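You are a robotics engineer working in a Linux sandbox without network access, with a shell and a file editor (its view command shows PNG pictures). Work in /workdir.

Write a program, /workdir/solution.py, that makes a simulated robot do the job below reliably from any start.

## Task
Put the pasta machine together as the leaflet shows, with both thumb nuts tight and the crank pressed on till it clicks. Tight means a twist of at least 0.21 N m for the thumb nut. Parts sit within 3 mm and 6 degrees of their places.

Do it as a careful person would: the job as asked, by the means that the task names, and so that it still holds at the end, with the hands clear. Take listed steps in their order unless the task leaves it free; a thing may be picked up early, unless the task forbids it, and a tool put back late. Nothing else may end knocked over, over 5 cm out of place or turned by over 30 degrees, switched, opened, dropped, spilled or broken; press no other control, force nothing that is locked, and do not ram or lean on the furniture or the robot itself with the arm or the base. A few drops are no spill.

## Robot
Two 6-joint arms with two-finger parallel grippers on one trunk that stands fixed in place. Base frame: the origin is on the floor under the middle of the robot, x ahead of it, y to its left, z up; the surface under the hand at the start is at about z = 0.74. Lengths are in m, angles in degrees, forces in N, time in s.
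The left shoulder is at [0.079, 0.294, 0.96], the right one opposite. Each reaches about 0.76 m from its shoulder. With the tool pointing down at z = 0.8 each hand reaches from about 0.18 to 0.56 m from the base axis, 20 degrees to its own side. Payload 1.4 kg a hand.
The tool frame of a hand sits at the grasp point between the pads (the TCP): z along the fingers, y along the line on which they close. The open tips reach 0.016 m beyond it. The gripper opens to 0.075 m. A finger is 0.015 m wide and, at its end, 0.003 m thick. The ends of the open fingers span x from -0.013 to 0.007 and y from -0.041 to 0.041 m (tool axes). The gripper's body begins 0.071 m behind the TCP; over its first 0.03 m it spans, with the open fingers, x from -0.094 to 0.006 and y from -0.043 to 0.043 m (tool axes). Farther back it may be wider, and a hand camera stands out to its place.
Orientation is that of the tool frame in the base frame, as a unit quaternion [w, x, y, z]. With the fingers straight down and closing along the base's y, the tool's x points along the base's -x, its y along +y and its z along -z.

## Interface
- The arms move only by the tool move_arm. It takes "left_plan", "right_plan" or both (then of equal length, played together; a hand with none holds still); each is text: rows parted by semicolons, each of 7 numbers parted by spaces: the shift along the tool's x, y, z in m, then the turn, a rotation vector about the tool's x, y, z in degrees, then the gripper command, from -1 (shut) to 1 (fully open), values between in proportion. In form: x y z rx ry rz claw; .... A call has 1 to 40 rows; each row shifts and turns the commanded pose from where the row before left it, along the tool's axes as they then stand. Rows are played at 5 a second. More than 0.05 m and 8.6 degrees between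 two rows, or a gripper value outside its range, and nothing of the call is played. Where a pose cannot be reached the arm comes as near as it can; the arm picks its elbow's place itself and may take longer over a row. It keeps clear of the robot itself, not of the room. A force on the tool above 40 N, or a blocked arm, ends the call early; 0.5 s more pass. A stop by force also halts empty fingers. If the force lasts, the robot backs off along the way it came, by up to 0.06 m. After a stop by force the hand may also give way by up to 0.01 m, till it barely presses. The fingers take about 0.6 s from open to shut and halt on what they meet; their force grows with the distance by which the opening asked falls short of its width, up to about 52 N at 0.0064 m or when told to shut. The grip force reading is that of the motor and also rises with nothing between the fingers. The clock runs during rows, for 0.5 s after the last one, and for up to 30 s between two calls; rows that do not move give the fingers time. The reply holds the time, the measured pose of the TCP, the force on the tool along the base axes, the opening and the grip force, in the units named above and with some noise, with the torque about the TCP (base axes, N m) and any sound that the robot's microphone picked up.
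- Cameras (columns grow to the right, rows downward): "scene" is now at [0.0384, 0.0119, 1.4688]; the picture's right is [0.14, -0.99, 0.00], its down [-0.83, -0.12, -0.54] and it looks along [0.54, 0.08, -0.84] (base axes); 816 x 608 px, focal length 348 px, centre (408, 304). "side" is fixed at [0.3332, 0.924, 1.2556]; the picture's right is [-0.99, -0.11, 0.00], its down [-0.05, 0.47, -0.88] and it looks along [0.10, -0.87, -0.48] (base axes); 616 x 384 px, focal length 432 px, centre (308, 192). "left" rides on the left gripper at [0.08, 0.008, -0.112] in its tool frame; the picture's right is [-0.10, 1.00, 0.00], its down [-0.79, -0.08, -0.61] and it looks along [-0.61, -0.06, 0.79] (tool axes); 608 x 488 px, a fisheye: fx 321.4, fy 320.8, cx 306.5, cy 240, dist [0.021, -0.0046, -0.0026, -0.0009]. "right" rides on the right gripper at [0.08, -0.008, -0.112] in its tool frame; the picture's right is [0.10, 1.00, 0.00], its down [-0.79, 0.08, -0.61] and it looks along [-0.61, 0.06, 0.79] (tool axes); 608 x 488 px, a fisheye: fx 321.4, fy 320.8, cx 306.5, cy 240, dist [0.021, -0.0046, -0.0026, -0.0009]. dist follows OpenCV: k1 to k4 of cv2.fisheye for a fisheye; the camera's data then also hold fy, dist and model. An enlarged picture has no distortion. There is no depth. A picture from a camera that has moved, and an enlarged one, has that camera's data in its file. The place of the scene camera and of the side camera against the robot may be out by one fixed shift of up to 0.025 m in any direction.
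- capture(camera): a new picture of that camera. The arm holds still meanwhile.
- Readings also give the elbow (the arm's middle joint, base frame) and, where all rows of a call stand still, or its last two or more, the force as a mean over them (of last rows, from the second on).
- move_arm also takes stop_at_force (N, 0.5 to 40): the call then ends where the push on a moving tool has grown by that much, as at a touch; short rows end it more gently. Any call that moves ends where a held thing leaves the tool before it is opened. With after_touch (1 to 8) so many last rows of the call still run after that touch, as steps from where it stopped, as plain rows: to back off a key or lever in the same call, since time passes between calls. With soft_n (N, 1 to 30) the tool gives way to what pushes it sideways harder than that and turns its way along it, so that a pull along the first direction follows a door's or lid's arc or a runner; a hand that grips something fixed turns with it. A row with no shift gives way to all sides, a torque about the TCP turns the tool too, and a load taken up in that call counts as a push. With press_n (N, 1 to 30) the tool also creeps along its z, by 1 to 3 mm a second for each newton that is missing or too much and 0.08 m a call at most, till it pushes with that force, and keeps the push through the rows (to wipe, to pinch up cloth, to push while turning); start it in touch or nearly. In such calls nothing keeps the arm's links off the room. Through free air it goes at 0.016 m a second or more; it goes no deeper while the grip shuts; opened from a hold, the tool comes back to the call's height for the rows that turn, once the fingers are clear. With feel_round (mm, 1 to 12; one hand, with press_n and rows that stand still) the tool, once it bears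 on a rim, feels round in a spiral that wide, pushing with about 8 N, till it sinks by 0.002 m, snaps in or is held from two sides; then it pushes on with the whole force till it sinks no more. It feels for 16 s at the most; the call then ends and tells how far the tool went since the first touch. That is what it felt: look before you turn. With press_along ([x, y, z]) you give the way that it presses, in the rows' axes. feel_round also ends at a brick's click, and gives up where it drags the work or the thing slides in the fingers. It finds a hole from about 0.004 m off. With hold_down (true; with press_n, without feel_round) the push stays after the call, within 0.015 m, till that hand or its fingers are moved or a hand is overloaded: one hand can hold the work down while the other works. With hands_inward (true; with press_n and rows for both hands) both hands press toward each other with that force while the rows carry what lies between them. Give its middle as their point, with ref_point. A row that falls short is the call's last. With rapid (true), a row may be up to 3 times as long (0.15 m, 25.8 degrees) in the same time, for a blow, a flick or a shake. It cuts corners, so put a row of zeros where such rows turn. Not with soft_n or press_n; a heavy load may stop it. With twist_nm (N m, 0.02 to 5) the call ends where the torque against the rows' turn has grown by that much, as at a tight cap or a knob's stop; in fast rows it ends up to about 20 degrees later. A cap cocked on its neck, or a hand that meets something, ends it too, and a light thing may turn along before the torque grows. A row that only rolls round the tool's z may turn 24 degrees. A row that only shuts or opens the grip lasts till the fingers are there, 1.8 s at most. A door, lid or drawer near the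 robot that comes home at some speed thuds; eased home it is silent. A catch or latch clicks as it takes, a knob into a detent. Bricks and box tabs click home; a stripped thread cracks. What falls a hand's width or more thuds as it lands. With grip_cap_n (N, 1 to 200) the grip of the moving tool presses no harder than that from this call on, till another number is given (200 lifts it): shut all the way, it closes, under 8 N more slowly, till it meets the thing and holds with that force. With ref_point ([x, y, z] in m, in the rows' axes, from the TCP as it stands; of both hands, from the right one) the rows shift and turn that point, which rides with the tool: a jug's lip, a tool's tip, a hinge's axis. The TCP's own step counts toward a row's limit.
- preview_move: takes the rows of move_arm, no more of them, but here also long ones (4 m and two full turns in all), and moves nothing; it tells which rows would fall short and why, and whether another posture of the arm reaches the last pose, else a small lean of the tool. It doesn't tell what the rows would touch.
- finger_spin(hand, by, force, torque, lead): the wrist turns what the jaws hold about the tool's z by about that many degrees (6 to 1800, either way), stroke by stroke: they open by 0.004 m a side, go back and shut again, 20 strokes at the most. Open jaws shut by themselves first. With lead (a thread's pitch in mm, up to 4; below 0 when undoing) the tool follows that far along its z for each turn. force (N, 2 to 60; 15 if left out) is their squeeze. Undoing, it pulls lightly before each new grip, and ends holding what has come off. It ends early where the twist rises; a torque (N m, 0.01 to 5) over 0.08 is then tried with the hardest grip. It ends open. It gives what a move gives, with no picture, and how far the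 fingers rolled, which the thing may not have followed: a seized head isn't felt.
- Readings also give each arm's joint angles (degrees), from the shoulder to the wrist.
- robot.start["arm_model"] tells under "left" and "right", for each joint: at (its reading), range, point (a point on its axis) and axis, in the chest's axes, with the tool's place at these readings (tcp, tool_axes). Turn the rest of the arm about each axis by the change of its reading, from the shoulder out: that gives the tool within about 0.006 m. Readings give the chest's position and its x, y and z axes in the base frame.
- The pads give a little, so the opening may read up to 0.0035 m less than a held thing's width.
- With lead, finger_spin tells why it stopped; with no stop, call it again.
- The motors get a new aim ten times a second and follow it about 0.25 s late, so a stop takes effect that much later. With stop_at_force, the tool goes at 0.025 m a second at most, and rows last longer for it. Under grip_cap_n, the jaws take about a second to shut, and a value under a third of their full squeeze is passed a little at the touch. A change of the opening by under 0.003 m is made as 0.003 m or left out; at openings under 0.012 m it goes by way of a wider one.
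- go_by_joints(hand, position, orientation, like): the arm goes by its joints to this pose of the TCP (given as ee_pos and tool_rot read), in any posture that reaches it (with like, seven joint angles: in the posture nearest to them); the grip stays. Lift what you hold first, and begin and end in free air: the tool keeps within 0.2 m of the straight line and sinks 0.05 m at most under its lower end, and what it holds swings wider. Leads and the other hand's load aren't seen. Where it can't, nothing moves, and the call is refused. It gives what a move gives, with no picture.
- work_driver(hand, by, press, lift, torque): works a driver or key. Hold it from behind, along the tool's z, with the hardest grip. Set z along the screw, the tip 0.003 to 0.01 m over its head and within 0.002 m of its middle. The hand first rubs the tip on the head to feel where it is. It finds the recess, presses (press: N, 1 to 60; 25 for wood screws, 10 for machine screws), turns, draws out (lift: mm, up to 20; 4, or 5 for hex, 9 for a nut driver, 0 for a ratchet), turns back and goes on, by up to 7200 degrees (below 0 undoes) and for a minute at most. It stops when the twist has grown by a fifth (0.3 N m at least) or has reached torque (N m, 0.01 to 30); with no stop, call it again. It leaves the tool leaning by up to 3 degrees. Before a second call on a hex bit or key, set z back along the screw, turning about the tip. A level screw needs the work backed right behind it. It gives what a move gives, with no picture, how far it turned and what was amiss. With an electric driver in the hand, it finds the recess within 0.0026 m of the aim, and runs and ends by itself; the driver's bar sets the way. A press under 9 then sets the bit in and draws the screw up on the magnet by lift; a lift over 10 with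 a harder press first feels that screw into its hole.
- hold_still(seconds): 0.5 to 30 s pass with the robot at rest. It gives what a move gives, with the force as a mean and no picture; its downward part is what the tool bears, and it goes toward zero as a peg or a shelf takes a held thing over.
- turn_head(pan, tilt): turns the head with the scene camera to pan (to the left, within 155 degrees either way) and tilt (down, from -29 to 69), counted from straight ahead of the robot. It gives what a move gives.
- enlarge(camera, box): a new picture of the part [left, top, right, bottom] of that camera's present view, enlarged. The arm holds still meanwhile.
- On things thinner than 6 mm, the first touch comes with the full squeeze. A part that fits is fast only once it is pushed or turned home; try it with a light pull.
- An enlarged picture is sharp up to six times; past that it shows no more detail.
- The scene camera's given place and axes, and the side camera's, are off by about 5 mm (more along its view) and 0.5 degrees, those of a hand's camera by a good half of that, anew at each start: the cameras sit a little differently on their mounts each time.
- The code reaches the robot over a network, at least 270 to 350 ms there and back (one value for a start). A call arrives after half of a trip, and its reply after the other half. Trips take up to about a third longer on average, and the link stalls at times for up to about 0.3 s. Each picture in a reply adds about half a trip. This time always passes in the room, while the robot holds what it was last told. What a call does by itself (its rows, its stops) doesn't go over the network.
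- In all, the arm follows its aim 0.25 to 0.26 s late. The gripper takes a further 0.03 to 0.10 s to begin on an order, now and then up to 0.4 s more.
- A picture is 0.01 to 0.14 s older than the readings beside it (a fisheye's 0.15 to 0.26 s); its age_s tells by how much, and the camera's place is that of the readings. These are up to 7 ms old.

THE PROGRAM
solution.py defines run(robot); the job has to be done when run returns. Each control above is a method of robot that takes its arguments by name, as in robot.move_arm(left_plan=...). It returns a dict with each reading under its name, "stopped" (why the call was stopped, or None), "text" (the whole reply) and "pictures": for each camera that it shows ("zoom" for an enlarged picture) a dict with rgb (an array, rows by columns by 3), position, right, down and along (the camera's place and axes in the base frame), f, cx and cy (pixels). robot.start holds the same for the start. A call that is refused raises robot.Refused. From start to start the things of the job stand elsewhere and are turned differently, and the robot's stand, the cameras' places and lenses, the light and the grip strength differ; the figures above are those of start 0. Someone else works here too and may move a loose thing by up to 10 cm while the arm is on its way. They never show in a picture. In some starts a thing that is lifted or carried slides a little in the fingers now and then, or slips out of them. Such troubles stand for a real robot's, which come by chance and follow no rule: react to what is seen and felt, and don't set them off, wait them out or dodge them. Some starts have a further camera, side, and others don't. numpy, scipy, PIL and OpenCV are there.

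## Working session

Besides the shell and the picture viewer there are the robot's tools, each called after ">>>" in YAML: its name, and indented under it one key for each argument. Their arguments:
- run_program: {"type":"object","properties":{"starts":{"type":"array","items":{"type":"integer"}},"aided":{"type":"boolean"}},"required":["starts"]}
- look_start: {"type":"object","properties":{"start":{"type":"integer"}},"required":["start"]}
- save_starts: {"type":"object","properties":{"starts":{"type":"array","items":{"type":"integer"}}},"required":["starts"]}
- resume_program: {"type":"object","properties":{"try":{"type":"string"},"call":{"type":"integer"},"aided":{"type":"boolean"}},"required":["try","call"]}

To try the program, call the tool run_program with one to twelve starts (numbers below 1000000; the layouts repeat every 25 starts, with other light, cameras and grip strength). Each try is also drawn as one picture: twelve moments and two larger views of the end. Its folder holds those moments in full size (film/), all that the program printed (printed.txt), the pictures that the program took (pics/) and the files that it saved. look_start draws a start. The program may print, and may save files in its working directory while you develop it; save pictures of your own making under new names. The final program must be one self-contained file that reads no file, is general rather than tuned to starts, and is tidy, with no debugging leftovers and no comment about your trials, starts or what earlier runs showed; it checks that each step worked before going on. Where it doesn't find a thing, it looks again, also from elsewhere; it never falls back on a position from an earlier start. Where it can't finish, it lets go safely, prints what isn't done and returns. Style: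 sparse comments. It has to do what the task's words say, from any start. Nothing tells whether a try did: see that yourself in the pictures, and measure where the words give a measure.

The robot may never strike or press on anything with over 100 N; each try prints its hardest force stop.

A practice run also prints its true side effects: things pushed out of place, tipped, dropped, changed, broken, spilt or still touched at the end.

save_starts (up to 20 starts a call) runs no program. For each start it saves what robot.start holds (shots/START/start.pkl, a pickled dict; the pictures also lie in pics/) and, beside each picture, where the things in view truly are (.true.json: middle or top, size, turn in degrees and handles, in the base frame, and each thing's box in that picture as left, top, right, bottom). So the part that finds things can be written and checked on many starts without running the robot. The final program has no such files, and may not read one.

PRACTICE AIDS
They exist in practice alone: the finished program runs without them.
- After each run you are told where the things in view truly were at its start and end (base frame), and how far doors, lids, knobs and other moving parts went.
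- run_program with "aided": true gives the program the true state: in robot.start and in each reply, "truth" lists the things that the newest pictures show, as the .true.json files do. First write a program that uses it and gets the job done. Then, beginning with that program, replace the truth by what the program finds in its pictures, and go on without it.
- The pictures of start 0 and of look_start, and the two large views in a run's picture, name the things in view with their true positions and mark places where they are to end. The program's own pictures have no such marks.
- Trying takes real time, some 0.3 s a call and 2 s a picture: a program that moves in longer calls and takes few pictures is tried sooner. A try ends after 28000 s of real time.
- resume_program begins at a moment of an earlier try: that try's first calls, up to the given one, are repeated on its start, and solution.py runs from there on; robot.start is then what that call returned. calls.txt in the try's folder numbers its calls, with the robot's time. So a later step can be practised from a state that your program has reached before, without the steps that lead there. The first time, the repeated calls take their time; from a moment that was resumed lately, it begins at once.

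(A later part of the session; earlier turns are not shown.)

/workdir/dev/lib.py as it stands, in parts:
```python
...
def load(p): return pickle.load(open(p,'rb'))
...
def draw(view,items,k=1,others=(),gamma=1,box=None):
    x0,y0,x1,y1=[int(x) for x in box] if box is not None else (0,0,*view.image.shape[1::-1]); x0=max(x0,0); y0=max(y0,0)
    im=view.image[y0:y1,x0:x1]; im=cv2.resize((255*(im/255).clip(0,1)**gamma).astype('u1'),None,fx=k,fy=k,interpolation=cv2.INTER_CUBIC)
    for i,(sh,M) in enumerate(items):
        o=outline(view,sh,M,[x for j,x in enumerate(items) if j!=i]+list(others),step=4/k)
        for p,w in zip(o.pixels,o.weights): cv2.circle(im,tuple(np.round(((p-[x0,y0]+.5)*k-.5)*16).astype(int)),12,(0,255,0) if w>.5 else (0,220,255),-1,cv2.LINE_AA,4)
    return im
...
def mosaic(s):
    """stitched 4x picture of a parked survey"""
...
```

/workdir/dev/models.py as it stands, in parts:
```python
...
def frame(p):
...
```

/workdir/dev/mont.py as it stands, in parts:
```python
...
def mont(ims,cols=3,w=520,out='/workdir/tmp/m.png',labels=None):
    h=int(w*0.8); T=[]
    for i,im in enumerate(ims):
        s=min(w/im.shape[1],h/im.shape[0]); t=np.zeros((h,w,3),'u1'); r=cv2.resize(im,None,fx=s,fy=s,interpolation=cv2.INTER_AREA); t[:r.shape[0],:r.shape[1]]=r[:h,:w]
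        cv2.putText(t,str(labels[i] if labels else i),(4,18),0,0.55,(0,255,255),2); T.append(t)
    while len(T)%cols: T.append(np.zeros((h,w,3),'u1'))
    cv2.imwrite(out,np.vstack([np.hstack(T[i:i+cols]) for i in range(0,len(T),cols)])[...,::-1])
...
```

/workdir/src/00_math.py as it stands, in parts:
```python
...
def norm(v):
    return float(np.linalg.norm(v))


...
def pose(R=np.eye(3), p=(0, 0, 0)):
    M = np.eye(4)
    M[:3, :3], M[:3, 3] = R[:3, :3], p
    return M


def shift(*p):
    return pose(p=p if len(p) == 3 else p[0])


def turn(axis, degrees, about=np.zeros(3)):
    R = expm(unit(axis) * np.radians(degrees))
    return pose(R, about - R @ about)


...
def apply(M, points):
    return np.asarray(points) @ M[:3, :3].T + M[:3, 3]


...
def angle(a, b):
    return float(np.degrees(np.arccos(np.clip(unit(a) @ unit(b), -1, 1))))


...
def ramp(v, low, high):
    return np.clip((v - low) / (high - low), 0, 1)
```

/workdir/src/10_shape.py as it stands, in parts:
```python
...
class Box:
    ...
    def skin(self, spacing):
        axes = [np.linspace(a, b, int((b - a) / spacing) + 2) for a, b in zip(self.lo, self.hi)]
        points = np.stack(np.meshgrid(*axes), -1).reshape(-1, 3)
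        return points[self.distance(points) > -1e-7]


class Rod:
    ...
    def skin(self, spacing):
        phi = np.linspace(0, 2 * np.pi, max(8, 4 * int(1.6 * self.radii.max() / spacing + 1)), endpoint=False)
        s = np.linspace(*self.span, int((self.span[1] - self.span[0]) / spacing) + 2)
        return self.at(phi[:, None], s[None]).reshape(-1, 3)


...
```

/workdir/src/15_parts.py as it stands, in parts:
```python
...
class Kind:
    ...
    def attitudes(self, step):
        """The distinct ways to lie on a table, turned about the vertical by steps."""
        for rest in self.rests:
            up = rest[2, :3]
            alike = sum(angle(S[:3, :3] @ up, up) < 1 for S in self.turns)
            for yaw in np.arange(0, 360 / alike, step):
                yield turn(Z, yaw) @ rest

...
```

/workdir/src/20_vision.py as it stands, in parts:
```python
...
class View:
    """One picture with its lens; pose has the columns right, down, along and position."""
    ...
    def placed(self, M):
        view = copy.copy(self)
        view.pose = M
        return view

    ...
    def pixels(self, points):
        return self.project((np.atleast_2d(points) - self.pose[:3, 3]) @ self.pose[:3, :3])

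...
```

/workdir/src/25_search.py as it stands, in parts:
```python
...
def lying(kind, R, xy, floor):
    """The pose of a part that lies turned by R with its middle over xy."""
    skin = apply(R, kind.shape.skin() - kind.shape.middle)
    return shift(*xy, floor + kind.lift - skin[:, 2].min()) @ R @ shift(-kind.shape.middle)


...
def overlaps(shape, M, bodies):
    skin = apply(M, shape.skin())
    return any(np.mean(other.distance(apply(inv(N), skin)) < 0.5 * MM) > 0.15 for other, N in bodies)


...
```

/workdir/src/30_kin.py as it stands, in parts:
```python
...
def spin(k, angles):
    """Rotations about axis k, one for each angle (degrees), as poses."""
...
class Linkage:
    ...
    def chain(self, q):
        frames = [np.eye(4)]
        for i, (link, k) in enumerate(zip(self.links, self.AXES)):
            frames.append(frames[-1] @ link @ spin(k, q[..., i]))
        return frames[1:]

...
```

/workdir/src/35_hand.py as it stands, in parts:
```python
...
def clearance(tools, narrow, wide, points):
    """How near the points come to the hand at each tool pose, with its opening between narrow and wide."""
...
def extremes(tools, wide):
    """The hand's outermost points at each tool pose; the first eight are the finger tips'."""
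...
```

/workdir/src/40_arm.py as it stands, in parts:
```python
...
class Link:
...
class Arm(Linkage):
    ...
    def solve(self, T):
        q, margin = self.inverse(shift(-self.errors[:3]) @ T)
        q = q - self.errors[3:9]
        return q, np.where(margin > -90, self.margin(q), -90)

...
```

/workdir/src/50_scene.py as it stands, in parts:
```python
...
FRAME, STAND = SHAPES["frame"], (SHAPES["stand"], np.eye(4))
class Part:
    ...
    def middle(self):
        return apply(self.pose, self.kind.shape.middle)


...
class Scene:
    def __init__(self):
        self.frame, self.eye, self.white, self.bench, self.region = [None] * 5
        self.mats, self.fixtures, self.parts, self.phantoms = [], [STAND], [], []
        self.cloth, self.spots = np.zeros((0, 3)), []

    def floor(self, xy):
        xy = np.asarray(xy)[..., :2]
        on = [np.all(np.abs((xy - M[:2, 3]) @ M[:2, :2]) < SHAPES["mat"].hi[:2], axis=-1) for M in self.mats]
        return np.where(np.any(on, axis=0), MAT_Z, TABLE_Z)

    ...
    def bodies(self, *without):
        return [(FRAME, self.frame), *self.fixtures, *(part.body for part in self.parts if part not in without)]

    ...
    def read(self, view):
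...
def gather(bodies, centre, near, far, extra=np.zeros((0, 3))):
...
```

View /workdir/start0/pics/000_scene.png

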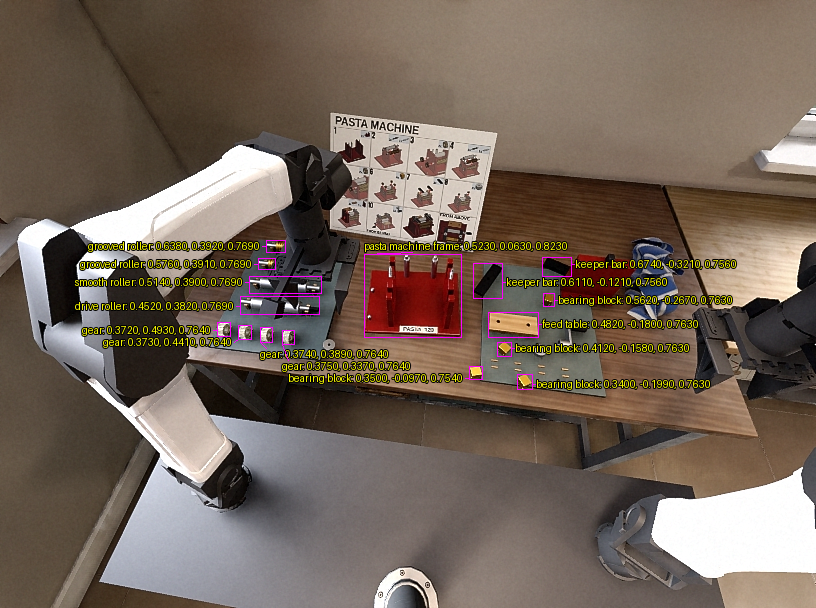

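```bash
cd /workdir; ls runs tmp data | head -120; cat shots/0/pics/000_scene.true.json | head -60
```

```text
data:
bench.pkl
cams.pkl
colours.pkl
handerr.pkl
obs3.pkl
partposes.pkl
parts.pkl
scene0.pkl
scene1.pkl
scene10.pkl
scene11.pkl
scene12.pkl
scene13.pkl
scene14.pkl
scene15.pkl
scene16.pkl
scene17.pkl
scene18.pkl
scene19.pkl
scene2.pkl
scene20.pkl
scene21.pkl
scene22.pkl
scene24.pkl
scene3.pkl
scene5.pkl
scene6.pkl
scene7.pkl
scene8.pkl
scene9.pkl

runs:
003_start0
004_start0
005_start0
006_start0
007_start0
007_start1
007_start10
007_start11
007_start2
007_start3
007_start4
007_start5
007_start6
007_start7
007_start8
007_start9
008_start23
008_start31
008_start6
009_start3
010_start0
011_start23
011_start6
012_start6
013_start12
013_start13
013_start14
013_start15
013_start16
013_start17
013_start18
013_start19
013_start20
013_start21
013_start22
013_start24

tmp:
F.txt
m.png
ortho.py
parts0.png
parts1.png
parts10.png
parts11.png
parts12.png
parts13.png
parts14.png
parts15.png
parts16.png
parts17.png
parts18.png
parts19.png
parts2.png
parts20.png
parts21.png
parts22.png
parts24.png
parts3.png
parts5.png
parts6.png
parts7.png
parts8.png
parts9.png
{"time_s": 0.0, "things": [{"name": "pasta machine frame", "centre": [0.523, 0.063, 0.823], "size": [0.23, 0.187, 0.166], "yaw": -84.0, "tilt": 0, "foot_top_z": [0.74, 0.906], "box": [364, 254, 461, 337]}, {"name": "drive roller", "centre": [0.452, 0.382, 0.769], "size": [0.031, 0.031, 0.195], "yaw": 1.0, "tilt": 90, "foot_top_z": [0.752, 0.786], "box": [240, 296, 319, 314]}, {"name": "smooth roller", "centre": [0.514, 0.39, 0.769], "size": [0.031, 0.031, 0.182], "yaw": 1.0, "tilt": 90, "foot_top_z": [0.752, 0.787], "box": [249, 276, 321, 293]}, {"name": "grooved roller", "centre": [0.576, 0.391, 0.769], "size": [0.031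, 0.031, 0.182], "yaw": 1.0, "tilt": 90, "foot_top_z": [0.752, 0.786], "box": [258, 258, 275, 269]}, {"name": "grooved roller", "centre": [0.638, 0.392, 0.769], "size": [0.031, 0.031, 0.182], "yaw": 1.0, "tilt": 90, "foot_top_z": [0.752, 0.786], "box": [266, 240, 285, 252]}, {"name": "gear", "centre": [0.372, 0.493, 0.764], "size": [0.03, 0.03, 0.014], "yaw": 1.0, "tilt": 90, "foot_top_z": [0.747, 0.781], "box": [217, 322, 230, 336]}, {"name": "gear", "centre": [0.373, 0.441, 0.764], "size": [0.03, 0.03, 0.014], "yaw": 1.0, "tilt": 90, "foot_top_z": [0.747, 0.781], "box": [238, 325, 251, 339]}, {"name": "gear", "centre": [0.374, 0.389, 0.764], "size": [0.03, 0.03, 0.014], "yaw": 1.0, "tilt": 90, "foot_top_z": [0.747, 0.781], "box": [260, 327, 272, 342]}, {"name": "gear", "centre": [0.375, 0.337, 0.764], "size": [0.03, 0.03, 0.014], "yaw": 1.0, "tilt": 90, "foot_top_z": [0.747, 0.781], "box": [282, 330, 294, 344]}, {"name": "bearing block", "centre": [0.562, -0.267, 0.763], "size": [0.019, 0.022, 0.029], "yaw": -104.0, "tilt": 0, "foot_top_z": [0.749, 0.778], "box": [543, 293, 554, 306]}, {"name": "bearing block", "centre": [0.412, -0.158, 0.763], "size": [0.019, 0.022, 0.029], "yaw": 140.0, "tilt": 0, "foot_top_z": [0.749, 0.778], "box": [497, 342, 511, 356]}, {"name": "bearing block", "centre": [0.34, -0.199, 0.763], "size": [0.019, 0.022, 0.029], "yaw": 123.0, "tilt": 0, "foot_top_z": [0.749, 0.778], "box": [517, 374, 532, 389]}, {"name": "bearing block", "centre": [0.35, -0.097, 0.754], "size": [0.019, 0.022, 0.029], "yaw": 16.0, "tilt": 0, "foot_top_z": [0.74, 0.769], "box": [469, 366, 482, 379]}, {"name": "keeper bar", "centre": [0.611, -0.121, 0.756], "size": [0.027, 0.106, 0.014], "yaw": -117.0, "tilt": 0, "foot_top_z": [0.749, 0.763], "box": [473, 263, 502, 298]},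 {"name": "keeper bar", "centre": [0.674, -0.321, 0.756], "size": [0.027, 0.106, 0.014], "yaw": 156.0, "tilt": 0, "foot_top_z": [0.749, 0.763], "box": [542, 257, 571, 276]}, {"name": "feed table", "centre": [0.482, -0.18, 0.763], "size": [0.112, 0.048, 0.012], "yaw": -90.0, "tilt": 0, "foot_top_z": [0.757, 0.769], "box": [488, 312, 538, 337]}]}
```

```bash
cd /workdir; ls runs/003_start0 runs/003_start0/pics runs/004_start0/pics runs/005_start0/pics | head -80; python3 - <<'E'
import pickle
L=pickle.load(open('/workdir/runs/005_start0/log.pkl','rb'))
print(len(L)); 
for i,l in enumerate(L): print(i, l.get('tag'), l.get('cam'), l['pic']['rgb'].shape if 'pic' in l else None)
E
```

```text
runs/003_start0:
calls.txt
film
film.png
pics
printed.txt
solution.py

runs/003_start0/pics:
000_left.json
000_left.png
000_right.json
000_right.png
000_scene.json
000_scene.png
000_side.json
000_side.png
003_scene.json
003_scene.png
005_scene.json
005_scene.png
006_zoom.json
006_zoom.png
007_zoom.json
007_zoom.png
008_zoom.json
008_zoom.png
009_zoom.json
009_zoom.png
010_zoom.json
010_zoom.png
011_zoom.json
011_zoom.png
012_zoom.json
012_zoom.png
013_zoom.json
013_zoom.png
014_zoom.json
014_zoom.png

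runs/004_start0/pics:
000_left.json
000_left.png
000_right.json
000_right.png
000_scene.json
000_scene.png
000_side.json
000_side.png

runs/005_start0/pics:
000_left.json
000_left.png
000_right.json
000_right.png
000_scene.json
000_scene.png
000_side.json
000_side.png
002_left.json
002_left.png
003_zoom.json
003_zoom.png
004_zoom.json
004_zoom.png
005_zoom.json
005_zoom.png
008_left.json
008_left.png
009_zoom.json
009_zoom.png
012_left.json
012_left.png
013_zoom.json
013_zoom.png
014_zoom.json
014_zoom.png
018_left.json
018_left.png
019_zoom.json
40
0 full left (488, 608, 3)
1 gear left (608, 608, 3)
2 roll left (608, 608, 3)
3 roll left (608, 608, 3)
4 full left (488, 608, 3)
5 gear left (608, 608, 3)
6 full left (488, 608, 3)
7 roll left (608, 608, 3)
8 roll left (608, 608, 3)
9 full left (488, 608, 3)
10 roll left (608, 608, 3)
11 roll left (608, 608, 3)
12 full left (488, 608, 3)
13 frame left (608, 608, 3)
14 frame left (608, 608, 3)
15 full left (488, 608, 3)
16 frame left (608, 608, 3)
17 full right (488, 608, 3)
18 block right (608, 608, 3)
19 block right (608, 608, 3)
20 nut right (608, 608, 3)
21 full right (488, 608, 3)
22 block right (608, 608, 3)
23 full right (488, 608, 3)
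24 crank right (608, 608, 3)
25 full right (488, 608, 3)
26 crank right (608, 608, 3)
27 full right (488, 608, 3)
28 keeper right (608, 608, 3)
29 guard right (608, 608, 3)
30 full right (488, 608, 3)
31 frame right (608, 608, 3)
32 frame right (608, 608, 3)
33 full scene (608, 816, 3)
34 frame scene (608, 816, 3)
35 full side (384, 616, 3)
36 frame side (384, 616, 3)
37 gear side (384, 616, 3)
38 roll side (384, 616, 3)
39 guard side (384, 616, 3)
```

```bash
cd /workdir; cat dev/mont.py; python3 - <<'E'
import cv2,glob,numpy as np
fs=sorted(glob.glob('/workdir/runs/003_start0/pics/0*_zoom.png'))
ims=[cv2.resize(cv2.imread(f),(540,402)) for f in fs]
while len(ims)%3: ims.append(ims[0]*0)
cv2.imwrite('/workdir/tmp/m.png',np.vstack([np.hstack(ims[i:i+3]) for i in range(0,len(ims),3)]))
E
```

```text
import sys,pickle,numpy as np,cv2
def mont(ims,cols=3,w=520,out='/workdir/tmp/m.png',labels=None):
    h=int(w*0.8); T=[]
    for i,im in enumerate(ims):
        s=min(w/im.shape[1],h/im.shape[0]); t=np.zeros((h,w,3),'u1'); r=cv2.resize(im,None,fx=s,fy=s,interpolation=cv2.INTER_AREA); t[:r.shape[0],:r.shape[1]]=r[:h,:w]
        cv2.putText(t,str(labels[i] if labels else i),(4,18),0,0.55,(0,255,255),2); T.append(t)
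    while len(T)%cols: T.append(np.zeros((h,w,3),'u1'))
    cv2.imwrite(out,np.vstack([np.hstack(T[i:i+cols]) for i in range(0,len(T),cols)])[...,::-1])
if __name__=='__main__':
    L=pickle.load(open(sys.argv[1],'rb')); idx=eval(sys.argv[2]); idx=list(idx)
    mont([L[i]['pic']['rgb'] for i in idx],int(sys.argv[3]) if len(sys.argv)>3 else 3,int(sys.argv[4]) if len(sys.argv)>4 else 520,labels=[f"{i} {L[i]['tag']}" for i in idx])
```

View /workdir/tmp/m.png

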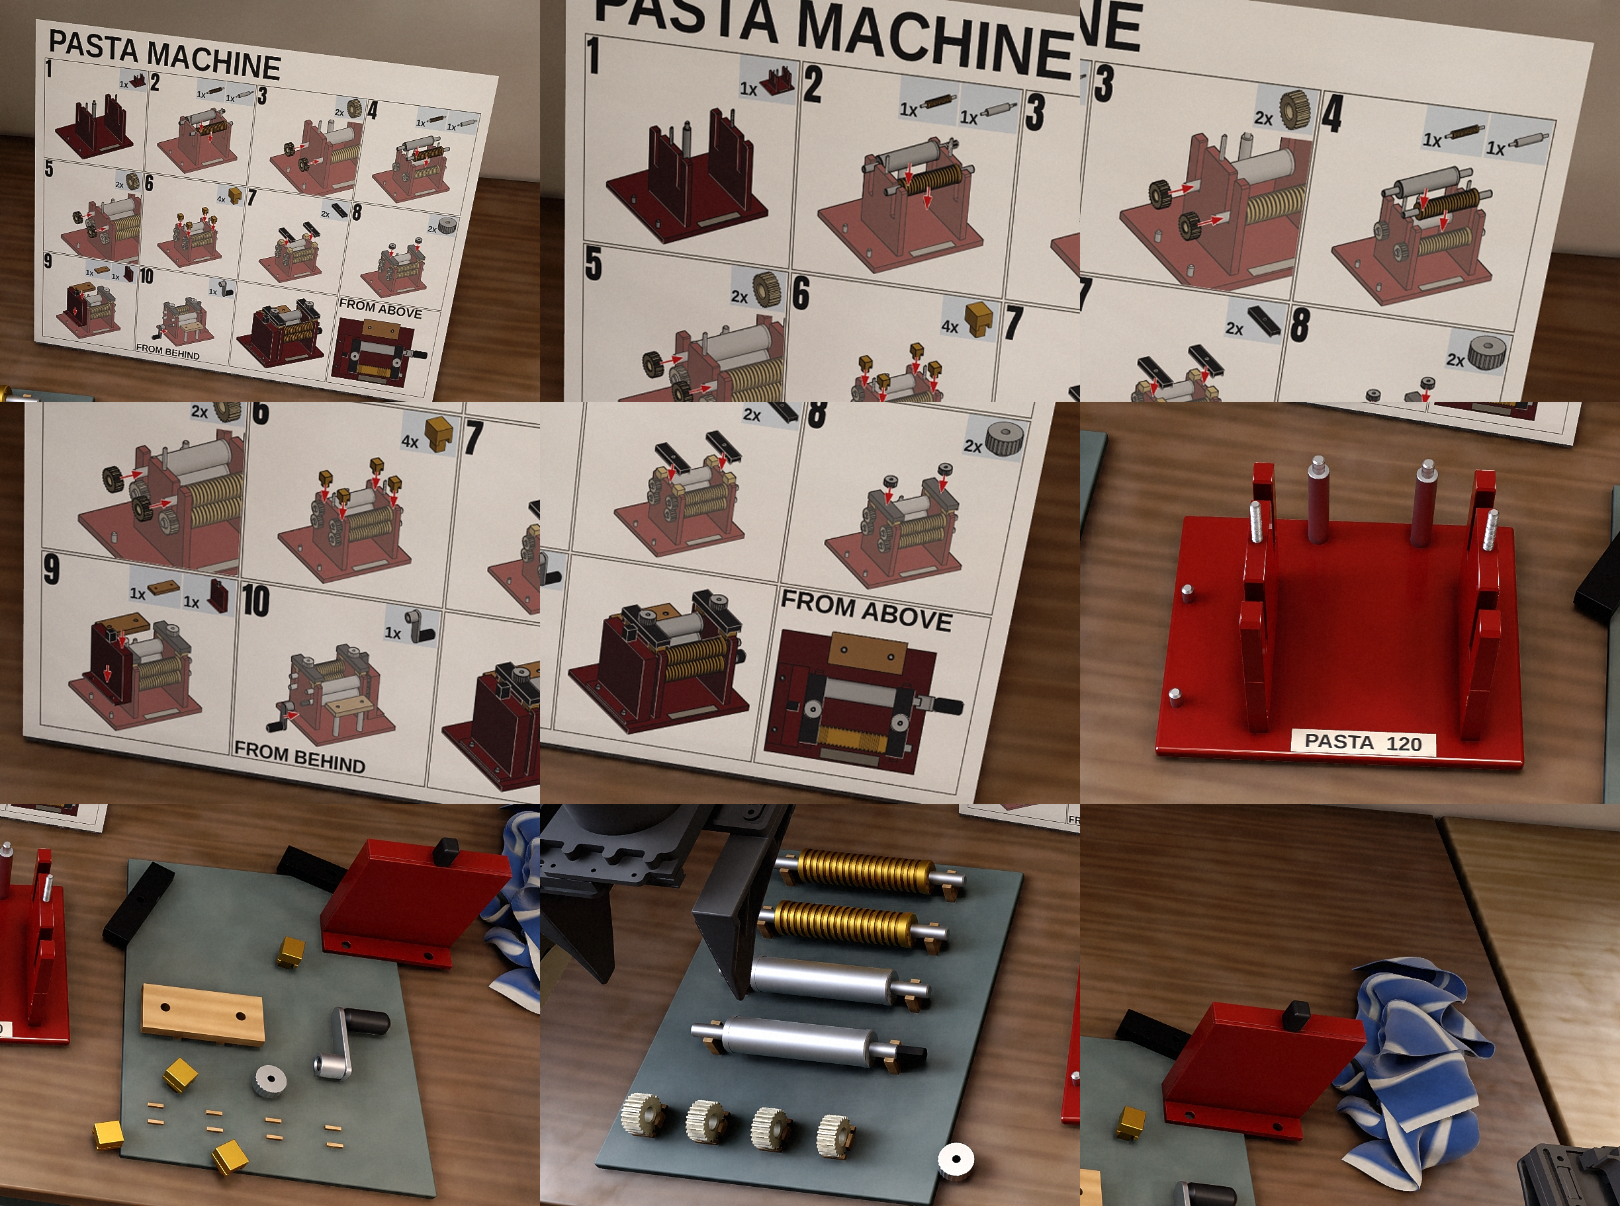

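```bash
cd /workdir; python3 dev/mont.py runs/005_start0/log.pkl "[1,5,7,10,18,20,24,26,28]" 3 480
```

```text
(no output)
```

View /workdir/tmp/m.png

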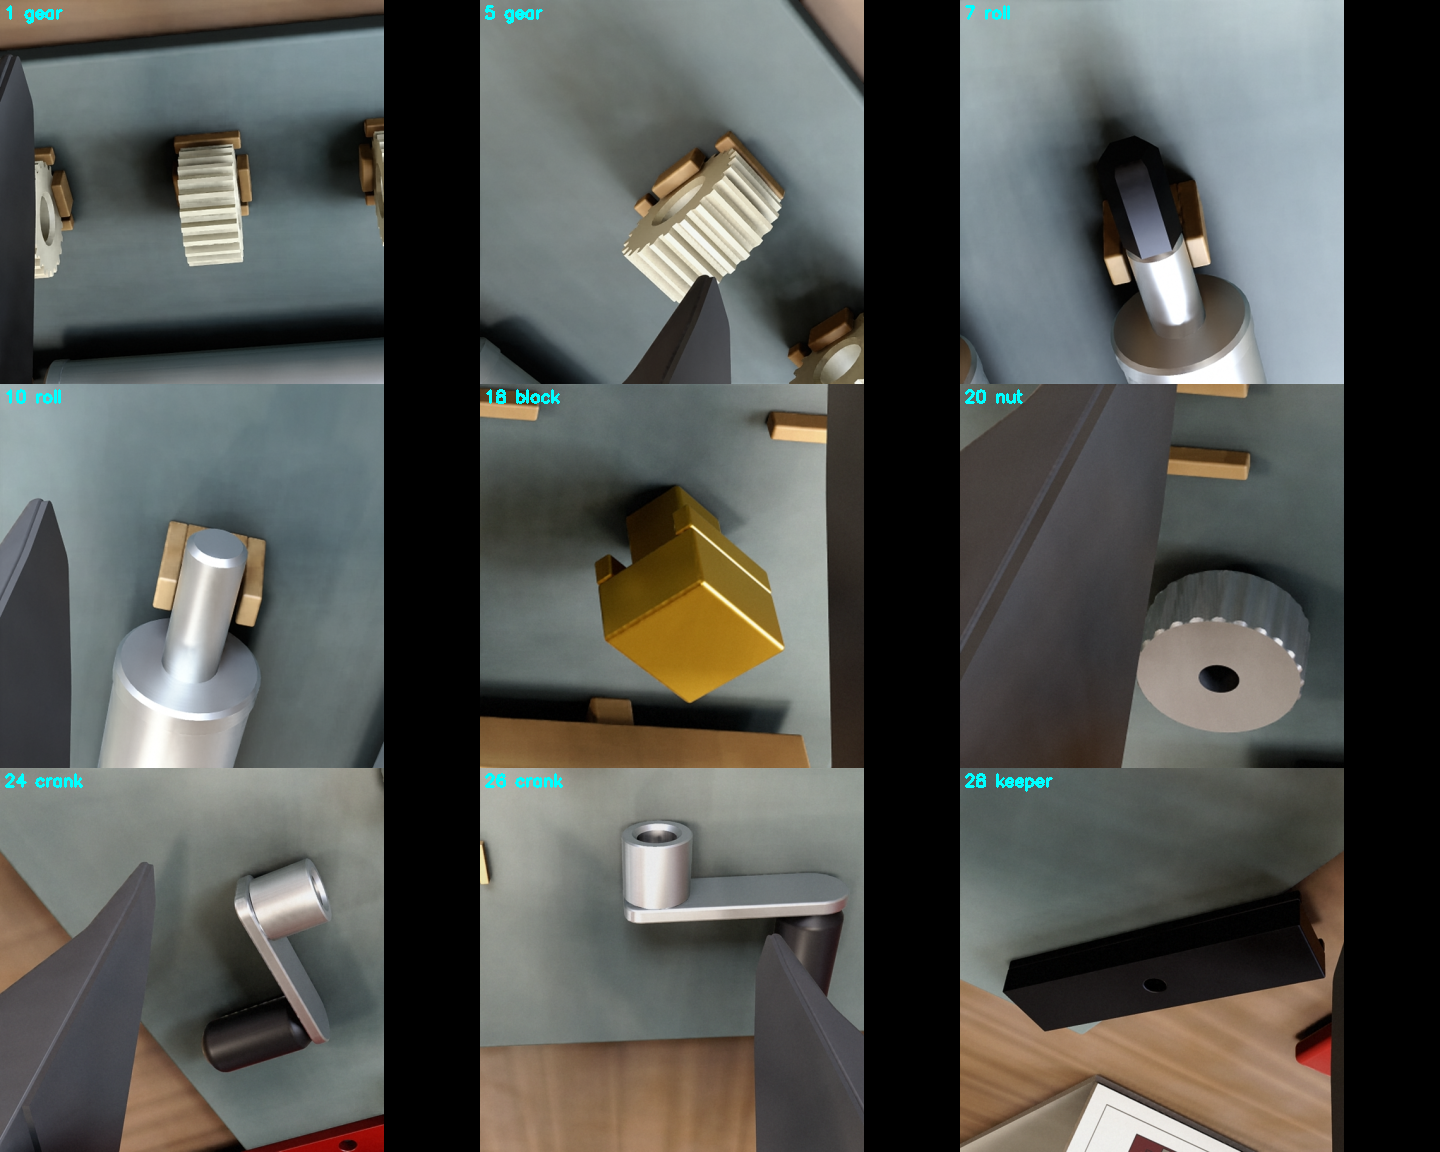

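```bash
cd /workdir; cat > src/60_grips.py <<'E'
# ---------------------------------------------------------------- ways to hold a part, and its seats

SPREAD_OPEN, SPREAD_LEAST = 7 * MM, 2.5 * MM


def grips_at(point, closing, width, leans, depths, cost=0.0, both=False, aside=0):
    """Tool poses round a point (mm) that come from above, leaning about the line on which they close."""
    for y, lean, (depth, extra) in itertools.product((closing, -closing)[:1 + both], leans, depths.items()):
        z = turn(y, lean)[:3, :3] @ -Z
        R = np.c_[np.cross(y, z), y, z]
        yield pose(R, (np.array(point) - R @ (aside, 0, depth)) * MM), width * MM, cost + extra


def grip_options(name):
    leans, round_leans = range(-45, 46, 15), range(0, 360, 15)
    if "roller" in name:
        return [grips_at((s, 0, 0), Y, 30.4, leans, {6: 0, 11: 0.4}, (s / 20) ** 2, name == "drive roller")
                for s in range(-32, 33, 8)]
    if name == "gear":
        return [grips_at((0, 0, 0), Y, 31, range(-90, 91, 15), {8: 0, 11: 0.3}, aside=aside, cost=cost)
                for aside, cost in ((2, 0), (-1, 0.5))]
    if name == "block":
        depths = {9: 0, 12: 0.2, 14: 0.8}
        return [grips_at((0, 0, 6), Y, 22, round_leans, depths), grips_at((0, 0, 5), X, 19, round_leans, depths, 0.5)]
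    if name == "keeper":
        return [grips_at((0, s, 4), X, 27, leans, {11: 0, 13: 0.5}, abs(s) / 30) for s in range(-36, 37, 12)]
    if name == "nut":
        return [grips_at((0, 0, 10.8), Y, 27, round_leans, {10: 0, 13: 0.5})]
    if name == "feed table":
        return [grips_at((s, 0, 6), Y, 48.2, leans, {10: 0, 13: 0.5}, abs(s) / 30) for s in range(-40, 41, 20)]
    if name == "guard":
        return [grips_at((8.7, 0, 130), closing, width, range(-60, 61, 15), {8: 0, 11: 0.5}, both=True)
                for closing, width in ((Y, 13), (X, 16.7))]
    return [((turn(X, side, np.array([0, 0, -52 * MM])) @ G, width, cost)
             for side in (-90, 90) for G, width, cost in grips_at((s, 0, -52), Y, 22, leans, {8: 0}, abs(s - 42) / 10, True))
            for s in (36, 42, 48)]


class Grips:
    """All grips of a kind; tools[k, j] is grip j on the part turned by its look-alike turn k."""

    def __init__(self, kind):
        tools, widths, costs = map(np.array, zip(*itertools.chain(*grip_options(kind.name))))
        free = clearance(tools, widths + 3 * MM, widths + 2 * SPREAD_OPEN, kind.shape.skin(2 * MM)) > 0.5 * MM
        self.tools, self.widths, self.costs = kind.turns[:, None] @ tools[free], widths[free], costs[free]


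GRIPS = {name: Grips(KINDS[name]) for name in PARTS}


class Seat:
    """A place in the frame; the part comes from the direction way and first can touch at the distance entry."""

    def __init__(self, name, label, place, way=Z, entry=0.0, attitude=UPRIGHT):
        self.kind, self.label, self.pose = KINDS[name], label, shift(np.array(place) * MM) @ attitude
        self.way, self.entry = way, entry * MM

    def back(self, distance):
        return shift(self.way * distance) @ self.pose


def leaflet_steps():
    """The seats in the leaflet's order; within a step the order is free."""
    slots, plates = list(zip(("front", "back"), SLOTS)), list(zip(("gear side", "crank side"), PLATES))
    steps = []
    for level, z, names in (("lower", LOW_AXLE, ("grooved roller", "drive roller")),
                            ("upper", HIGH_AXLE, ("grooved roller", "smooth roller"))):
        steps.append([Seat(name, f"{level} {slot} roller", (15, y, z), Z, PLATE_TOP + 15.2 - z)
                      for name, (slot, y) in zip(names, slots)])
        steps.append([Seat("gear", f"{level} {slot} gear", (-64.7, y, z), -X, 18) for slot, y in slots])
    return steps + [
        [Seat("block", f"{slot} {side} block", (x, y, PLATE_TOP), Z, 16.5) for side, x in plates for slot, y in slots],
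        [Seat("keeper", f"{side} keeper", (x, MID_Y, 144.5), Z, 21.5) for side, x in plates],
        [Seat("nut", f"{side} nut", (x, MID_Y, 154.5), Z, 11.5) for side, x in plates],
        [Seat("feed table", "feed table", (15, 78, 82), Z, 10), Seat("guard", "guard", (-92.1, MID_Y, 12), Z, 12.8)],
        [Seat("crank", "crank", (98, SLOTS[1], LOW_AXLE), X, 20.5)]]
E
cat > dev/t_grips.py <<'E'
from lib import *
for n,g in GRIPS.items(): print(n,g.tools.shape)
E
cd dev; time python3 t_grips.py
```

```text
guard (1, 65, 4, 4)
grooved roller (48, 119, 4, 4)
feed table (2, 70, 4, 4)
keeper (2, 98, 4, 4)
drive roller (24, 235, 4, 4)
smooth roller (48, 119, 4, 4)
block (2, 144, 4, 4)
gear (48, 52, 4, 4)
crank (1, 60, 4, 4)
nut (24, 48, 4, 4)
real	0m1.144s
user	0m1.164s
sys	0m0.113s
```

```bash
cd /workdir; python3 - <<'E'
import re
s=open('src/60_grips.py').read()
s=s.replace('''SPREAD_OPEN, SPREAD_LEAST = 7 * MM, 2.5 * MM''','''TAKE_GAP, FREE_GAP = 10 * MM, 6 * MM''')
s=s.replace('''{8: 0, 11: 0.3}, aside=aside''','''{11: 0, 8: 0.3}, aside=aside''')
s=s.replace('''    """All grips of a kind; tools[k, j] is grip j on the part turned by its look-alike turn k."""
''','''    """All grips of a kind, as tool poses in the part's axes."""
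''')
s=s.replace('''widths + 2 * SPREAD_OPEN, kind''','''widths + TAKE_GAP, kind''')
s=s.replace('''= kind.turns[:, None] @ tools[free], widths''','''= tools[free], widths''')
s=s.replace('''way=Z, entry=0.0, attitude=UPRIGHT):
        self.kind, self.label, self.pose = KINDS[name], label, shift(np.array(place) * MM) @ attitude
        self.way, self.entry = way, entry * MM
''','''way, entry):
        self.kind, self.label, self.pose = KINDS[name], label, shift(np.array(place) * MM)
        self.way, self.entry = way, entry * MM
        self.turns = spin(0, np.arange(0, 360, 15)) if name == "crank" else self.kind.turns
''')
open('src/60_grips.py','w').write(s)
E
cat > src/65_plan.py <<'E'
# ---------------------------------------------------------------- choosing grips

RELAY, STAND_OFF, LIFT = 8.0, 0.06, 0.035


def lean_of(tools):
    return np.degrees(np.arccos(np.clip(-tools[..., 2, 2], -1, 1)))


def reach_costs(arm, tools, away):
    """The cost of tool poses for an arm, which also has to back off from them along the tool and by away."""
    margins = arm.solve(tools)[1]
    for moved in (lambda T: T @ shift(-0.7 * STAND_OFF * Z), lambda T: shift(away) @ T):
        ok = margins > 2
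        margins[ok] = np.minimum(margins[ok], arm.solve(moved(tools[ok]))[1])
    return np.where(margins > 2, 4 * (1 - ramp(margins, 2, 16)) ** 2, np.inf)


def room_costs(room, least):
    return np.where(room > least, 2.5 * (1 - ramp(room, least, least + 5 * MM)) ** 2, np.inf)


def floor_costs(tools, widths, floor):
    points = extremes(tools, widths + TAKE_GAP)
    heights = points[..., 2] - floor(points)
    return room_costs(np.minimum(heights[:, :8].min(1) + MM, heights[:, 8:].min(1) - 4 * MM), 2 * MM)


class Options:
    """Ways to hold a part at one pose: tool poses, each with its grip's number and a cost."""

    def __init__(self, kind, M, turns, tilts=(0,)):
        self.grips = GRIPS[kind.name]
        tools = M @ turns[:, None] @ self.grips.tools @ spin(0, np.array(tilts))[:, None, None]
        tilt, turned, index = np.indices(tools.shape[:3])
        costs = self.grips.costs[index] + (lean_of(tools) / 40) ** 2 + (np.array(tilts)[tilt] / 7) ** 2
        keep = lean_of(tools) < 63
        self.tools, self.index, self.costs, self.parts = tools[keep], index[keep], costs[keep], (M @ turns)[turned[keep]]

    @property
    def widths(self):
        return self.grips.widths[self.index]

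    def add(self, costs):
        self.costs = self.costs + costs
        return self.only(np.isfinite(self.costs))

    def only(self, keep):
        self.tools, self.index, self.costs, self.parts = (a[keep] for a in (self.tools, self.index, self.costs, self.parts))
        return self

    def moved(self, M):
        other = copy.copy(self)
        other.tools, other.parts = M @ self.tools, M @ self.parts
        return other

    def rate(self, arms, away):
        self.rated = np.array([self.costs + reach_costs(arm, self.tools, away) for arm in arms])
        self.holds = np.full((len(arms), len(self.grips.costs)), np.inf)
        for hold, rated in zip(self.holds, self.rated):
            np.minimum.at(hold, self.index, rated)
        return self

    def best(self, hold):
        return int(np.argmin(np.where(self.index == hold[1], self.rated[hold[0]], np.inf)))


def table_options(scene, arms, kind, M, without, tilts=(0,)):
    """Ways to take a part that lies at M, or to lay it there."""
    options = Options(kind, M, kind.turns, tilts)
    options.add(floor_costs(options.tools, options.widths, scene.floor))
    options.only(np.any([arm.solve(options.tools)[1] > 2 for arm in arms], 0))
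    points = scene.points(apply(M, kind.shape.middle), without)
    options.add(room_costs(clearance(options.tools, options.widths, options.widths + TAKE_GAP, points), 1.5 * MM))
    return options.rate(arms, LIFT * Z)


def seat_options(seat, bodies):
    """Ways to hold a part in its seat among the bodies that are there already, all in the frame's axes."""
    options = Options(seat.kind, seat.pose, seat.turns)
    options.add(floor_costs(options.tools, options.widths, lambda points: 0))
    options.only(np.abs(options.tools[:, 2, 1]) < 0.55)
    if seat.kind.name == "nut":
        options.only(lean_of(options.tools) < 1)
    points = gather([(shape, shift(TABLE_Z * Z) @ M) for shape, M in bodies], seat.pose[:3, 3] + TABLE_Z * Z, 0.075, 0.27)
    room = clearance(options.tools, options.widths, options.widths + FREE_GAP, points - TABLE_Z * Z)
    return options.add(room_costs(room, 0.5 * MM))


class Depots:
    """Places to lay a part down on its way, to change the grip or the hand."""

    def __init__(self, scene, arms, part):
        kind, poses, holds = part.kind, [], []
        reach = norm((kind.shape.hi - kind.shape.lo)[:2]) / 2 + 4 * MM
        taken = gather([body for body in scene.bodies(part) if body is not STAND], scene.frame[:3, 3], 0, 1)
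        spots = [xy for xy, room in scene.spots if room > reach and np.linalg.norm(taken[:, :2] - xy, axis=1).min() > reach]
        for R in kind.attitudes(15) if spots else ():
            options = Options(kind, lying(kind, R, (0, 0), -kind.lift), kind.turns)
            options.add(floor_costs(options.tools, options.widths, lambda points: 0) + unsteady(kind, R))
            for xy in spots:
                place = shift(*xy, scene.floor(xy))
                poses.append(place @ lying(kind, R, (0, 0), -kind.lift))
                holds.append(options.moved(place).rate(arms, LIFT * Z).holds)
        self.checked = {}
        for other, M in scene.cradles:
            for N in (M, M @ turn(Z, 180)) if other.shape.girth == kind.shape.girth and not overlaps(
                    kind.shape, M, scene.bodies(part)) else ():
                self.checked[len(poses)] = table_options(scene, arms, kind, N, part)
                holds.append(self.checked[len(poses)].holds)
                poses.append(N)
        self.poses, self.holds = poses, np.reshape(holds, (len(poses), len(arms), len(GRIPS[kind.name].costs)))

    def spread(self, holds):
        """The costs of holds after each further lay-down."""
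        stages = [holds]
        for _ in range(3 if self.poses else 0):
            stages.append(((stages[-1] + self.holds).min((1, 2))[:, None, None] + self.holds).min(0) + RELAY)
        return np.array(stages)


def unsteady(kind, R):
    """What a way to lie costs because the part may roll off or topple."""
    if kind.round and angle(R[:3, :3] @ kind.axis, Z) % 179 > 1:
        return 12
    return 1.5 * (kind.name == "block" and R[2, 2] > 0.9)


Leg = namedtuple("Leg", "cost hold depot")


def first_leg(scene, arms, part, start, goal, depots=None):
    """The cheapest way from the holds at the start to those at the goal: its first hold, and where that ends."""
    direct = start + goal
    if direct.min() < RELAY + 3:
        return Leg(direct.min(), np.unravel_index(direct.argmin(), direct.shape), None)
    depots = depots or Depots(scene, arms, part)
    while True:
        stages = depots.spread(goal)
        totals = stages + start
        count, *hold = np.unravel_index(totals.argmin(), totals.shape)
        chain, held = [], tuple(hold)
        for stage in stages[:count][::-1] if np.isfinite(totals.min()) else ():
            onward = depots.holds + stage
            chain.append(int(np.argmin(onward.min((1, 2)) + depots.holds[:, held[0], held[1]])))
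            held = np.unravel_index(onward[chain[-1]].argmin(), stage.shape)
        unchecked = set(chain) - set(depots.checked)
        if not unchecked:
            return Leg(totals.min(), tuple(hold), depots.checked[chain[0]] if chain else None)
        for i in unchecked:
            options = depots.checked[i] = table_options(scene, arms, part.kind, depots.poses[i], part)
            depots.holds[i] = options.holds + unsteady(part.kind, depots.poses[i])
E
python3 - <<'E'
s=open('/workdir/src/50_scene.py').read()
s=s.replace("self.cloth, self.spots = np.zeros((0, 3)), []","self.cloth, self.spots, self.cradles = np.zeros((0, 3)), [], []")
open('/workdir/src/50_scene.py','w').write(s)
E
cat >> dev/lib.py <<'E'
class FakeRobot:
    def __init__(s,n): s.start=load(f'/workdir/shots/{n}/start.pkl')
def fake(n):
    link=Link(FakeRobot(n)); sc=load(f'/workdir/data/scene{n}.pkl'); sc.cradles=[(p.kind,p.pose) for p in sc.parts if p.kind.round and p.kind.name!='nut']
    return sc,[Arm(link,'left'),Arm(link,'right')]
LAYOUTS=[s for s in range(25) if s not in(4,23)]
E
cat > dev/t_plan.py <<'E'
from lib import *
t=time.time(); bodies=[(FRAME,np.eye(4))]; SO={}
for step in leaflet_steps():
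    for seat in step:
        o=SO[seat.label]=seat_options(seat,bodies+[(s.kind.shape,s.pose) for s in step if s is not seat and seat.kind.name!='guard' or 0])
        b=np.argsort(o.costs)[:3]
        print(seat.label,len(o.costs),[(round(o.costs[i],1),int(lean_of(o.tools[i])),(apply(inv(o.parts[i]),o.tools[i][:3,3])*1e3).round().tolist(),o.tools[i][:3,0].round(1).tolist()) for i in b[:2]])
    bodies+=[(s.kind.shape,s.pose) for s in step]
print(time.time()-t)
for n in LAYOUTS:
    sc,arms=fake(n); t=time.time(); out=[]
    for p in sc.parts:
        o=table_options(sc,arms,p.kind,p.pose,p,(0,) if p.kind.round else (0,-10,10,-20,20)); c=o.holds.min(1)
        if c.min()>4: out.append((p.kind.name,p.middle.round(2).tolist(),round(c.min(),1)))
    print(n,'%.1f'%(time.time()-t),out)
E
cd dev; python3 t_plan.py 2>&1 | sed 's/np.float64//g'
```

```text
lower front roller 222 [((0.3), 21, [-2.0, 0.0, 6.0], [-1.0, 0.1, -0.2]), ((0.3), 21, [-2.0, 0.0, 6.0], [1.0, 0.1, -0.2])]
lower back roller 221 [((0.3), 21, [2.0, -0.0, 6.0], [1.0, -0.1, -0.2]), ((0.3), 21, [-2.0, -0.0, 6.0], [-1.0, -0.1, -0.2])]
lower front gear 27 [((0.9), 0, [2.0, 0.0, 11.0], [1.0, -0.0, 0.0]), ((1.0), 14, [2.0, 0.0, 11.0], [1.0, -0.0, 0.0])]
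lower back gear 27 [((0.9), 0, [2.0, 0.0, 11.0], [1.0, -0.0, 0.0]), ((1.0), 14, [2.0, 0.0, 11.0], [1.0, -0.0, 0.0])]
upper front roller 436 [((0.1), 14, [-2.0, 0.0, 6.0], [1.0, -0.0, -0.3]), ((0.1), 14, [-2.0, 0.0, 6.0], [-1.0, 0.0, -0.3])]
upper back roller 436 [((0.1), 14, [-2.0, 0.0, 6.0], [1.0, -0.0, -0.3]), ((0.1), 14, [-2.0, 0.0, 6.0], [-1.0, 0.0, -0.3])]
upper front gear 27 [((0.9), 0, [2.0, 0.0, 11.0], [1.0, -0.0, 0.0]), ((1.0), 14, [2.0, 0.0, 11.0], [1.0, -0.0, 0.0])]
upper back gear 27 [((0.9), 0, [2.0, 0.0, 11.0], [1.0, -0.0, 0.0]), ((1.0), 14, [2.0, 0.0, 11.0], [1.0, -0.0, 0.0])]
front gear side block 60 [((1.0), 0, [0.0, 0.0, 20.0], [-1.0, 0.0, 0.0]), ((1.0), 0, [0.0, 0.0, 20.0], [1.0, -0.0, 0.0])]
back gear side block 60 [((1.0), 0, [0.0, 0.0, 20.0], [-1.0, 0.0, 0.0]), ((1.0), 0, [0.0, 0.0, 20.0], [1.0, -0.0, 0.0])]
front crank side block 60 [((1.0), 0, [0.0, 0.0, 20.0], [-1.0, 0.0, 0.0]), ((1.0), 0, [0.0, 0.0, 20.0], [1.0, -0.0, 0.0])]
back crank side block 60 [((1.0), 0, [0.0, 0.0, 20.0], [-1.0, 0.0, 0.0]), ((1.0), 0, [0.0, 0.0, 20.0], [1.0, -0.0, 0.0])]
gear side keeper 196 [((0.0), 0, [0.0, 0.0, 15.0], [0.0, 1.0, 0.0]), ((0.0), 0, [0.0, 0.0, 15.0], [-0.0, -1.0, 0.0])]
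crank side keeper 196 [((0.0), 0, [0.0, 0.0, 15.0], [0.0, 1.0, 0.0]), ((0.0), 0, [0.0, 0.0, 15.0], [-0.0, -1.0, 0.0])]
gear side nut 48 [((0.0), 0, [0.0, 0.0, 21.0], [-1.0, 0.0, 0.0]), ((0.0), 0, [0.0, 0.0, 21.0], [-1.0, -0.3, 0.0])]
crank side nut 48 [((0.0), 0, [0.0, 0.0, 21.0], [-1.0, 0.0, 0.0]), ((0.0), 0, [-0.0, 0.0, 21.0], [-1.0, -0.3, 0.0])]
feed table 24 [((0.6), 14, [-3.0, 0.0, 19.0], [-1.0, 0.0, -0.3]), ((0.6), 14, [-3.0, 0.0, 19.0], [1.0, -0.0, -0.3])]
guard 17 [((0.0), 0, [9.0, 0.0, 138.0], [1.0, 0.0, 0.0]), ((0.1), 14, [7.0, 0.0, 138.0], [1.0, 0.0, 0.3])]
crank 210 [((0.6), 0, [48.0, 8.0, -52.0], [-1.0, 0.0, 0.0]), ((0.6), 0, [48.0, 8.0, -52.0], [-1.0, 0.0, 0.0])]
1.421173095703125
0 0.4 [('keeper', [0.61, -0.12, 0.76], (4.4)), ('keeper', [0.67, -0.32, 0.76], (inf))]
1 0.3 [('nut', [0.51, -0.18, 0.76], (inf))]
2 0.3 []
3 0.3 [('guard', [0.64, -0.25, 0.78], (inf))]
5 0.3 [('block', [0.63, -0.12, 0.75], (7.9))]
6 0.4 [('block', [0.45, -0.06, 0.75], (5.9))]
7 0.4 [('guard', [0.69, -0.59, 0.75], (inf))]
8 0.4 []
9 0.3 []
10 0.4 [('gear', [0.36, 0.11, 0.76], (inf)), ('gear', [0.33, 0.11, 0.76], (inf))]
11 0.2 [('crank', [0.47, -0.37, 0.76], (5.2))]
12 0.3 []
13 0.3 []
14 0.3 []
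15 0.2 [('keeper', [0.57, -0.4, 0.75], (11.5)), ('crank', [0.38, -0.62, 0.76], (inf))]
16 0.3 []
17 0.3 [('keeper', [0.58, -0.3, 0.76], (5.9))]
18 0.2 [('guard', [0.65, -0.38, 0.78], (inf)), ('keeper', [0.56, -0.06, 0.75], (inf))]
19 0.2 [('grooved roller', [0.71, 0.45, 0.77], (inf)), ('keeper', [0.69, -0.2, 0.76], (4.5)), ('keeper', [0.71, -0.08, 0.75], (inf)), ('gear', [0.56, -0.24, 0.76], (5.8)), ('crank', [0.55, -0.31, 0.76], (4.9))]
20 0.3 [('keeper', [0.54, -0.25, 0.76], (4.2))]
21 0.3 []
22 0.3 []
24 0.2 [('keeper', [0.6, -0.09, 0.75], (inf))]
```

```bash
cd /workdir/dev; cat > t_crop.py <<'E'
from lib import *
items=eval(sys.argv[1]); ims=[]
for n,xy in items:
    p,m=mosaic(n); sc=load(f'../data/scene{n}.pkl'); v=View(m).placed(sc.eye); c=v.pixels([*xy,.77])[0]
    ims.append(draw(v,[q.body for q in sc.parts],1,gamma=.65,box=[c[0]-330,c[1]-264,c[0]+330,c[1]+264]))
mont(ims,3,540,labels=[str(i) for i in items])
E
python3 t_crop.py "[(1,(.51,-.18)),(3,(.64,-.25)),(7,(.66,-.5)),(18,(.6,-.22)),(19,(.69,-.14)),(24,(.6,-.09)),(15,(.57,-.4)),(5,(.63,-.12)),(19,(.68,.45))]"
```

```text
(no output)
```

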